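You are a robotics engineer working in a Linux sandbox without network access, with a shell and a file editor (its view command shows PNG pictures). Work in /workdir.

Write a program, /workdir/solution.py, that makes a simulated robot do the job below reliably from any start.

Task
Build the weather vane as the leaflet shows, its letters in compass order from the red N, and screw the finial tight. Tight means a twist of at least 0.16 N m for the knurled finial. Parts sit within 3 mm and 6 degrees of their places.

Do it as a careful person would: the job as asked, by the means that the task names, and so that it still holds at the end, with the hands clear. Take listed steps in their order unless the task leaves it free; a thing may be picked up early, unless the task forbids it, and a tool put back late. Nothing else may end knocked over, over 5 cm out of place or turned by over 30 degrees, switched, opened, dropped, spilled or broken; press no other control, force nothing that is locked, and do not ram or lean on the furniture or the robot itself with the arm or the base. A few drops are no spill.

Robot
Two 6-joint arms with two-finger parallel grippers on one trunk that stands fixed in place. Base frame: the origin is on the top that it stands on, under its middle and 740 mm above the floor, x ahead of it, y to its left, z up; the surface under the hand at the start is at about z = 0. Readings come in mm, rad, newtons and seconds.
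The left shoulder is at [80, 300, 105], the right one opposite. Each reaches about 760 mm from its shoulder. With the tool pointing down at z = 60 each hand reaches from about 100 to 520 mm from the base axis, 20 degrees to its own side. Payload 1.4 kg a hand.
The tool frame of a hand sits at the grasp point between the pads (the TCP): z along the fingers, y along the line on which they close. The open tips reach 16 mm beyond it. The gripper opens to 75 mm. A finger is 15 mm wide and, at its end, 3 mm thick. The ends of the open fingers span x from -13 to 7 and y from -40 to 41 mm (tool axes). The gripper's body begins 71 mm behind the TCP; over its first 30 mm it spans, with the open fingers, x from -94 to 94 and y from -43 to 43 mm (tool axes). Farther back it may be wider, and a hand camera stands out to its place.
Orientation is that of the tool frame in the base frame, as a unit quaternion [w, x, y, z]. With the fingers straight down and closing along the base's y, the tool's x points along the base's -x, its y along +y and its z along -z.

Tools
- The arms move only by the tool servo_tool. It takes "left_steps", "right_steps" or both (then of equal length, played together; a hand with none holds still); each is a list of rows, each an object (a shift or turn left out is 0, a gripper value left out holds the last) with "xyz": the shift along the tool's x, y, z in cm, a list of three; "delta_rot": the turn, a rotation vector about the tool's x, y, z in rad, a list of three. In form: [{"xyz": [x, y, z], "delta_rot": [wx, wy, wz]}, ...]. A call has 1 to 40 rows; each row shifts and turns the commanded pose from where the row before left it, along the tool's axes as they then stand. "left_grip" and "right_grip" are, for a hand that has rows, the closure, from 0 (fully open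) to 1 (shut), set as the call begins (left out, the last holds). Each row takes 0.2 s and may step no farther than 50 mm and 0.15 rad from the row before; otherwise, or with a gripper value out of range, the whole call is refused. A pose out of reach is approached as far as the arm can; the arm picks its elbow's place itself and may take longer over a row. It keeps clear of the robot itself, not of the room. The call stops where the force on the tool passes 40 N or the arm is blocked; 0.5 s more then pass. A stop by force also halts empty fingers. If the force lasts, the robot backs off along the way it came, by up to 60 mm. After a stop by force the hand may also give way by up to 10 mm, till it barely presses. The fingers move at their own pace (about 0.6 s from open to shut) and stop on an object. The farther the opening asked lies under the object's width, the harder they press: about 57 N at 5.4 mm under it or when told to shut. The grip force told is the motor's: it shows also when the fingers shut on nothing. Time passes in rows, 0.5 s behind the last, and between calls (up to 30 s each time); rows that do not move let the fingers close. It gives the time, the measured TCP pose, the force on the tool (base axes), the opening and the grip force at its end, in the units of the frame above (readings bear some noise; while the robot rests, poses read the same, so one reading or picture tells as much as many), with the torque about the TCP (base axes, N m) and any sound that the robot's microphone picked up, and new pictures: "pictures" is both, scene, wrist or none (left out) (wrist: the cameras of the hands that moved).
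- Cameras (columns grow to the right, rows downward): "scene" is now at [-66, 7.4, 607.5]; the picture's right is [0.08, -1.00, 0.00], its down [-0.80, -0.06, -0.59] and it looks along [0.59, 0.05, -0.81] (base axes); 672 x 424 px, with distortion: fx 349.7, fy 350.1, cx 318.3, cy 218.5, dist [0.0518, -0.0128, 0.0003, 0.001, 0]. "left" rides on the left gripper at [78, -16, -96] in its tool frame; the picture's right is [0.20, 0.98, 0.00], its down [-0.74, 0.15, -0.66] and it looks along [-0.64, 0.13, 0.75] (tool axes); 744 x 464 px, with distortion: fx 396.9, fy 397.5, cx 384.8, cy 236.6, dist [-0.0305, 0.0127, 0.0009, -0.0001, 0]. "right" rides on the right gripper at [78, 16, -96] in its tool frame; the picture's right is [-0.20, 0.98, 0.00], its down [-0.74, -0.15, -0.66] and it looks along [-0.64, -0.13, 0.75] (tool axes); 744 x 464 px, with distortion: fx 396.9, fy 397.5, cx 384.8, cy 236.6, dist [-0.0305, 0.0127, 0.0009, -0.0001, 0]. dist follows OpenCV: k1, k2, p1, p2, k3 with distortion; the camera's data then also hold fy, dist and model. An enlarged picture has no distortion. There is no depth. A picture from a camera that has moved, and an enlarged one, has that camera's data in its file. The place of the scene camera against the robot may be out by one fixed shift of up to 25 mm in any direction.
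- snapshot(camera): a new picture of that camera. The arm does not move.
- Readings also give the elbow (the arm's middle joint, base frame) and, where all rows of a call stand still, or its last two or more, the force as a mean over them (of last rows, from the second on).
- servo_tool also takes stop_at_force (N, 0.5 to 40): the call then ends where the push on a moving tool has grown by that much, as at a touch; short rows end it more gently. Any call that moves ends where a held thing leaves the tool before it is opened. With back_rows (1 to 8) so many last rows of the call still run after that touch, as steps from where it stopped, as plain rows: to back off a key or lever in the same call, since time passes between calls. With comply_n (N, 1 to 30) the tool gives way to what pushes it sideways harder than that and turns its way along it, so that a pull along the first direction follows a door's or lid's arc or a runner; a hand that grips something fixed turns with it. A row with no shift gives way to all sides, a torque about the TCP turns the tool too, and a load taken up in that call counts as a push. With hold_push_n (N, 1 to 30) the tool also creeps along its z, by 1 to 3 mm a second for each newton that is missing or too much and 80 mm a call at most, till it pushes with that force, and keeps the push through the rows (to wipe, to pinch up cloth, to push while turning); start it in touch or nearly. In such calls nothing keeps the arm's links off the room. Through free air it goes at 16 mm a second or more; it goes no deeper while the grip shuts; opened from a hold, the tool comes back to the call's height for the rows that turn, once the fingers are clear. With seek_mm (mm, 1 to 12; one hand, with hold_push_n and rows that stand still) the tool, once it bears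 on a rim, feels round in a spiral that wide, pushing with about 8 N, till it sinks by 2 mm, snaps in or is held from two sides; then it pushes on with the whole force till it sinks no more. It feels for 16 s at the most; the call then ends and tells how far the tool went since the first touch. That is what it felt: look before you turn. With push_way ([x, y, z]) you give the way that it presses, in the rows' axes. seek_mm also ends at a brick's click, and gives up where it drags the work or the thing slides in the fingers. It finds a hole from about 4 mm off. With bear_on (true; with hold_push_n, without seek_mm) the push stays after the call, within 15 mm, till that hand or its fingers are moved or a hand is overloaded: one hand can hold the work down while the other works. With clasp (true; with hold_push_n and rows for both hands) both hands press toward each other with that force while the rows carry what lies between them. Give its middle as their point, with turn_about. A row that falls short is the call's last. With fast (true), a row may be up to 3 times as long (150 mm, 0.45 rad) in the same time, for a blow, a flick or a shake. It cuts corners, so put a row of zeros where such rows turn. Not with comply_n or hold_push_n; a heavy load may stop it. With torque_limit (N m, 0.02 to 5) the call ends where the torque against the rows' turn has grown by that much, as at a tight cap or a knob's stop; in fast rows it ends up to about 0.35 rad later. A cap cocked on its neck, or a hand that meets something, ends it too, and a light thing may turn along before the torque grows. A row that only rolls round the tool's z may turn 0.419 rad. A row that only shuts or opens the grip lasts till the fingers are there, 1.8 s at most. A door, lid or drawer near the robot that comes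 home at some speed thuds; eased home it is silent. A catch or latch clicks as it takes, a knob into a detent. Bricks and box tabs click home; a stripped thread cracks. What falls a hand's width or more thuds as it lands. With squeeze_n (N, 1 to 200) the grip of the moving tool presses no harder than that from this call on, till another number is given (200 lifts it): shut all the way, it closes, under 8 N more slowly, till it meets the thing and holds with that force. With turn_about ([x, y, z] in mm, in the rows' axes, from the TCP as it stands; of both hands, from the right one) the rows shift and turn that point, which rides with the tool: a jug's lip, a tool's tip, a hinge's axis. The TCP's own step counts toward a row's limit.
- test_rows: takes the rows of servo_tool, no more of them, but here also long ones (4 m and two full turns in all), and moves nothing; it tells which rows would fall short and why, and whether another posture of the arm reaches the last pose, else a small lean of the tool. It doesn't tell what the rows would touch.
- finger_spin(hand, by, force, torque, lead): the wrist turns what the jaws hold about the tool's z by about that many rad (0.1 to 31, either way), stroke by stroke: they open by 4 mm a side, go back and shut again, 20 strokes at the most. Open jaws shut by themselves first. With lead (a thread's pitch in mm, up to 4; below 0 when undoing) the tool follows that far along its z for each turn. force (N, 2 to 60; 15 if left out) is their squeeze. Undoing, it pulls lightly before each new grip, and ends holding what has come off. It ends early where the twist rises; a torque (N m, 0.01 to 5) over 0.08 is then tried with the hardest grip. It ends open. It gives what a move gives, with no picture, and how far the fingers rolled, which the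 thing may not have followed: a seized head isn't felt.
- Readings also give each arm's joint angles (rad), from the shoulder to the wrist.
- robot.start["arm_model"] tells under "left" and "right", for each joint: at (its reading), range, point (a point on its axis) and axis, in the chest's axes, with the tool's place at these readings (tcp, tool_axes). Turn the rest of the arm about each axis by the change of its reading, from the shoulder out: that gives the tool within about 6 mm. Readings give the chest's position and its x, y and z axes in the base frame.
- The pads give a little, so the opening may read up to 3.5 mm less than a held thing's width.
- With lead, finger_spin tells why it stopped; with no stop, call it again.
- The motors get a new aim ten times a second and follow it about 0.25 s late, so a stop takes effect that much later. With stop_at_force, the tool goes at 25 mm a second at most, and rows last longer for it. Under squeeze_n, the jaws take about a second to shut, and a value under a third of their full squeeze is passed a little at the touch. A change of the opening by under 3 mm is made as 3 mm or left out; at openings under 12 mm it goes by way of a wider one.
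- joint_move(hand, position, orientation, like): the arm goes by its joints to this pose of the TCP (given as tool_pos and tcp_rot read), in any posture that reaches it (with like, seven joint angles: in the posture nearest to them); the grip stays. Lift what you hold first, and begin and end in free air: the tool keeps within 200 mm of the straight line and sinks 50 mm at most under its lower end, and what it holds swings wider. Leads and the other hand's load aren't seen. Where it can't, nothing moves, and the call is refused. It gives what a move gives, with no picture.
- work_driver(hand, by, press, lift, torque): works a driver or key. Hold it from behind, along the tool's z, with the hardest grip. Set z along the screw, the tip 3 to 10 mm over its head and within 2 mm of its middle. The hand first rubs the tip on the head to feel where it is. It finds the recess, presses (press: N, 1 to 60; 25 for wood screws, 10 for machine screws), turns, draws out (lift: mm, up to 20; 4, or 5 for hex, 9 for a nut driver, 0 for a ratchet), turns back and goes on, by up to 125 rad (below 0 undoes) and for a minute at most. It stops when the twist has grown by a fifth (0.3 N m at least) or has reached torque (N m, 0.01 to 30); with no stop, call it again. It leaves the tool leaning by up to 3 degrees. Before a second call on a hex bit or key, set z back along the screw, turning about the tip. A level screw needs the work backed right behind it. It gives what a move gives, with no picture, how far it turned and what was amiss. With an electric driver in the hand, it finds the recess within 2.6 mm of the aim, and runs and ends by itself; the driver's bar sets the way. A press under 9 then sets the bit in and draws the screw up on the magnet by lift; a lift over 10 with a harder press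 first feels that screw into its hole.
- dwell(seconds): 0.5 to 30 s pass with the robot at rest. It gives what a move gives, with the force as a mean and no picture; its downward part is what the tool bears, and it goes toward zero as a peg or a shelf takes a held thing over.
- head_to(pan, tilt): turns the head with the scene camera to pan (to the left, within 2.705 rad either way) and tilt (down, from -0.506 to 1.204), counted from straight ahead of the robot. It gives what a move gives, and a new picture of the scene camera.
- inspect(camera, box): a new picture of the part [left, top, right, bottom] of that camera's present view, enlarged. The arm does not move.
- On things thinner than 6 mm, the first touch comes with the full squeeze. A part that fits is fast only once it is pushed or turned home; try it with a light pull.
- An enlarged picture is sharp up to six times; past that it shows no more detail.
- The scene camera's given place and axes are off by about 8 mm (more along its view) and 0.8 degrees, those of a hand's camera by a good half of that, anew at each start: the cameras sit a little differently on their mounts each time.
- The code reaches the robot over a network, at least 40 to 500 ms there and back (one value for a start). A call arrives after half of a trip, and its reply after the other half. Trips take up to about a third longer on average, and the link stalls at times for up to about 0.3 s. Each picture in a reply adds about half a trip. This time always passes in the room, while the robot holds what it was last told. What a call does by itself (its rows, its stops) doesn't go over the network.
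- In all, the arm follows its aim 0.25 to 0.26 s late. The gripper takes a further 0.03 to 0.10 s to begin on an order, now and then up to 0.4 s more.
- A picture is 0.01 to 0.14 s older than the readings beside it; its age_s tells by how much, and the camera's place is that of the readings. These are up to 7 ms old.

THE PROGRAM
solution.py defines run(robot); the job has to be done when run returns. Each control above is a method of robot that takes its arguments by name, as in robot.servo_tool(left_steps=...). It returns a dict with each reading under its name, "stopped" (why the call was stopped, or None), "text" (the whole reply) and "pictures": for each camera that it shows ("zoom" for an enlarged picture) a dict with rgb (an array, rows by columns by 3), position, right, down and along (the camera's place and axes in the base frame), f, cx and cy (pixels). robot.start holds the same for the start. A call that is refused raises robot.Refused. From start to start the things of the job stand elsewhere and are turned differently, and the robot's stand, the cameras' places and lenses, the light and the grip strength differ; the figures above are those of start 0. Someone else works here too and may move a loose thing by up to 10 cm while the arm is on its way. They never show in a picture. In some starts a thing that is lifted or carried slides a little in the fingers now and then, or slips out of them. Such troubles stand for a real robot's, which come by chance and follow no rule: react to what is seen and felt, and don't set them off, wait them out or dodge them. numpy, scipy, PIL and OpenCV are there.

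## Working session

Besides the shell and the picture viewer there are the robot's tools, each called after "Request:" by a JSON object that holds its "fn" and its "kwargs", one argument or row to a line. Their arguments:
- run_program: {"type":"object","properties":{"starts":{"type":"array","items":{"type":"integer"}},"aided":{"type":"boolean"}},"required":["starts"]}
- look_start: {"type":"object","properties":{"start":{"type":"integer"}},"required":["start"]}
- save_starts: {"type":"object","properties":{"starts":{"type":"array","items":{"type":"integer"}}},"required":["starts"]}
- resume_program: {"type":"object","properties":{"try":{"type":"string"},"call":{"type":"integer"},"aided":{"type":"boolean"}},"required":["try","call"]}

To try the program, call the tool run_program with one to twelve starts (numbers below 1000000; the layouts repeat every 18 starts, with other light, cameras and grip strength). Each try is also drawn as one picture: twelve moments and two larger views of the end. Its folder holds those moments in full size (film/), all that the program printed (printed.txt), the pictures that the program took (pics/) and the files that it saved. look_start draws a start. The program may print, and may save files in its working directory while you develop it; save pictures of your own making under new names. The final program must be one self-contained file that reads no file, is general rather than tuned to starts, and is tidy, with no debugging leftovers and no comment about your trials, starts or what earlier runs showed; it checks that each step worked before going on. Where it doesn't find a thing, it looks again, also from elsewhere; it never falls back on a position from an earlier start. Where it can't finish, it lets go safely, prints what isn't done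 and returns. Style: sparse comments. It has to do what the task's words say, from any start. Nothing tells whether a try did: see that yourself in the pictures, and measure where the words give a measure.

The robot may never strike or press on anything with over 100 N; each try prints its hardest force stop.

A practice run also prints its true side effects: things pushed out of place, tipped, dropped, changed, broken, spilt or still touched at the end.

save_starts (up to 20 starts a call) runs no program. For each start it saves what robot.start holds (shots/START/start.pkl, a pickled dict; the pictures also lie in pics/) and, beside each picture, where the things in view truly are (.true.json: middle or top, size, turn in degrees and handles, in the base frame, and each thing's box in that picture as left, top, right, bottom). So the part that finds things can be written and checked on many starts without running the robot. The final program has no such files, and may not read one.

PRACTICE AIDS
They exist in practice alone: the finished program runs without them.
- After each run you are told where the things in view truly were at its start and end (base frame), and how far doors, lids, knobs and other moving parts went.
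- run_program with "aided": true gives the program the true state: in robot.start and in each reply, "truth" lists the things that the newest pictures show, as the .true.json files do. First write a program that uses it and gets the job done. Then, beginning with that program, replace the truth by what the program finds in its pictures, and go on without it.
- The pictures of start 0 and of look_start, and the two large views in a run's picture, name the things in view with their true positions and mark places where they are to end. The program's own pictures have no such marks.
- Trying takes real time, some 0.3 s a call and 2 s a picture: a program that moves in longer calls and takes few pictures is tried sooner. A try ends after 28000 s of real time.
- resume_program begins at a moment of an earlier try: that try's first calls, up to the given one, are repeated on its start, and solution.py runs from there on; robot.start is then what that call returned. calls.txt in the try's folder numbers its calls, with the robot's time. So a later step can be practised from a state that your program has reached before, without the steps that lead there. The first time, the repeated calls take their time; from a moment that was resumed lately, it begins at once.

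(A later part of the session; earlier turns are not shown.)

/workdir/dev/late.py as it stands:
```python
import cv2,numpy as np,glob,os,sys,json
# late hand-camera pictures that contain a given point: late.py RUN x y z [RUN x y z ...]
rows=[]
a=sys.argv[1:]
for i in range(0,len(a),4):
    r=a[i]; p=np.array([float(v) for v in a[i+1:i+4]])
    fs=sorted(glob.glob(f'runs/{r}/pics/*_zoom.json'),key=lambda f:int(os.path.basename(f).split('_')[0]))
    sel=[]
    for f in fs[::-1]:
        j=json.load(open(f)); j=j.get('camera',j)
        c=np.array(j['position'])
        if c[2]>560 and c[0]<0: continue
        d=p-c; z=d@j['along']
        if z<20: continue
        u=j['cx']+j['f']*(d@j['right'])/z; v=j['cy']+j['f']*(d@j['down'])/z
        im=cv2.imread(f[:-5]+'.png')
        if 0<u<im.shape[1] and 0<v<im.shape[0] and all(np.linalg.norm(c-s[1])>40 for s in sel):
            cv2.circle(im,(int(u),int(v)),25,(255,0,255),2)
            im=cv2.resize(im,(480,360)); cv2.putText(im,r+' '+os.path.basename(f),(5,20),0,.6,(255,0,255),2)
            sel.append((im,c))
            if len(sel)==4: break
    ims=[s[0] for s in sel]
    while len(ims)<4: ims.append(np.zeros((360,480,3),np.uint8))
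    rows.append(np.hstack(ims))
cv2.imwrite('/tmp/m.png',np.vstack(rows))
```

View /tmp/e53.png

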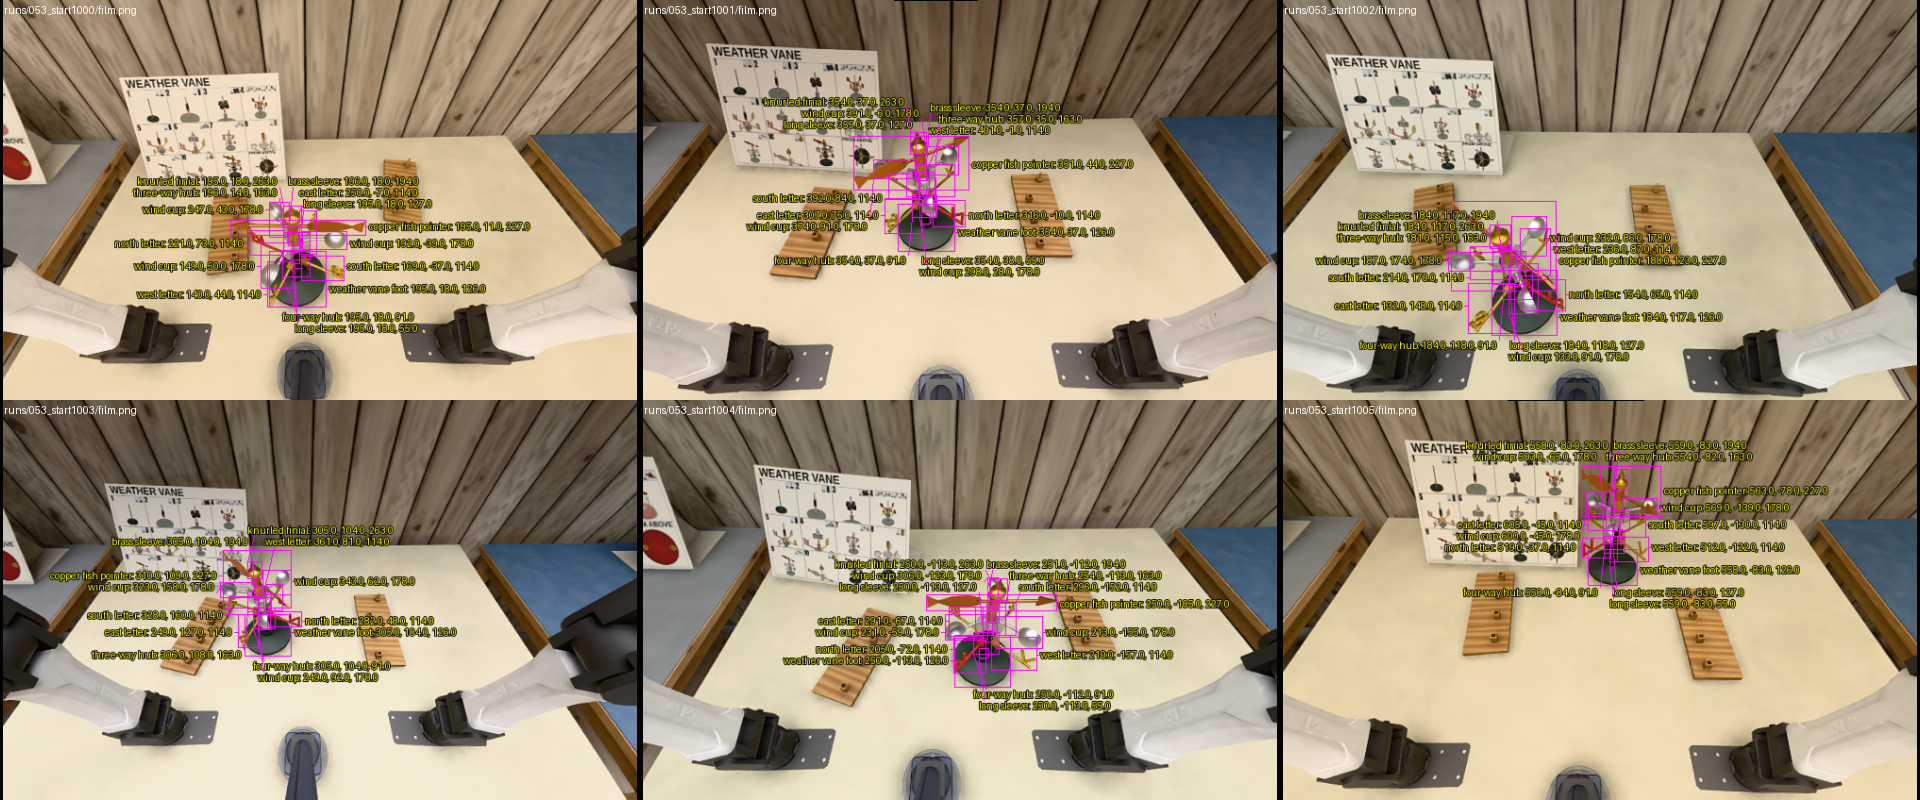

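```bash
cd /workdir && python3 - <<'E'
import numpy as np
R={1000:((195,18),(221,73),(250,-7),(169,-37),(140,44)),1001:((354,37),(316,-10),(307,75),(392,84),(401,-1)),
1002:((184,117),(154,65),(132,148),(214,170),(236,87)),1003:((305,104),(282,48),(249,127),(328,160),(361,81)),
1004:((250,-113),(205,-72),(291,-67),(296,-152),(210,-157)),1005:((558,-83),(519,-37),(605,-45),(597,-130),(512,-122)),
1027:((380,16),(335,-24),(340,61),(425,56),(421,-29)),1012:((513,-133),(554,-178),(469,-174),(473,-89),(559,-93)),
1013:((340,31),(366,-23),(286,6),(315,87),(395,58))}
for s,p in R.items():
    d=np.array(p[1:])-p[0]; a=np.degrees(np.arctan2(d[:,1],d[:,0])); print(s,((a[0]-a)%360).round())
E
timeout 40 python3 dev/late.py 057_start1013 397 37 178; cmp solution.py runs/057_start1013/solution.py && echo same
```

```text
1000 [  0.  89. 180. 270.]
1001 [  0.  90. 180. 270.]
1002 [  0.  91. 180. 270.]
1003 [  0.  90. 180. 270.]
1004 [  0.  89. 178. 270.]
1005 [  0.  91. 181. 270.]
1027 [  0.  90. 180. 269.]
1012 [  0.  89. 180. 271.]
1013 [  0.  91. 182. 270.]
same
```

View /tmp/m.png

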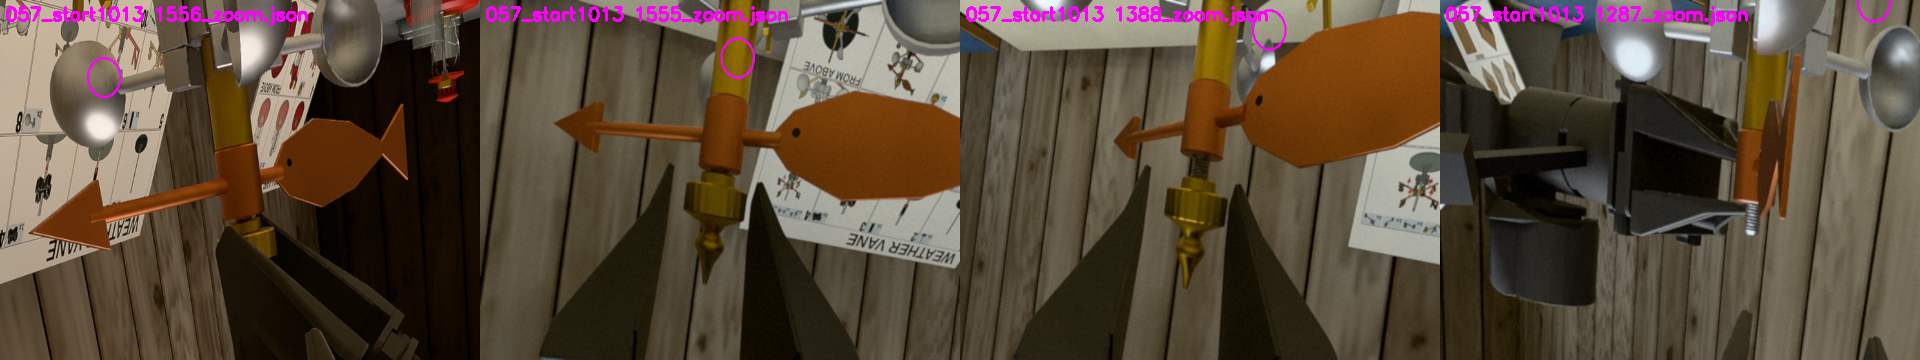

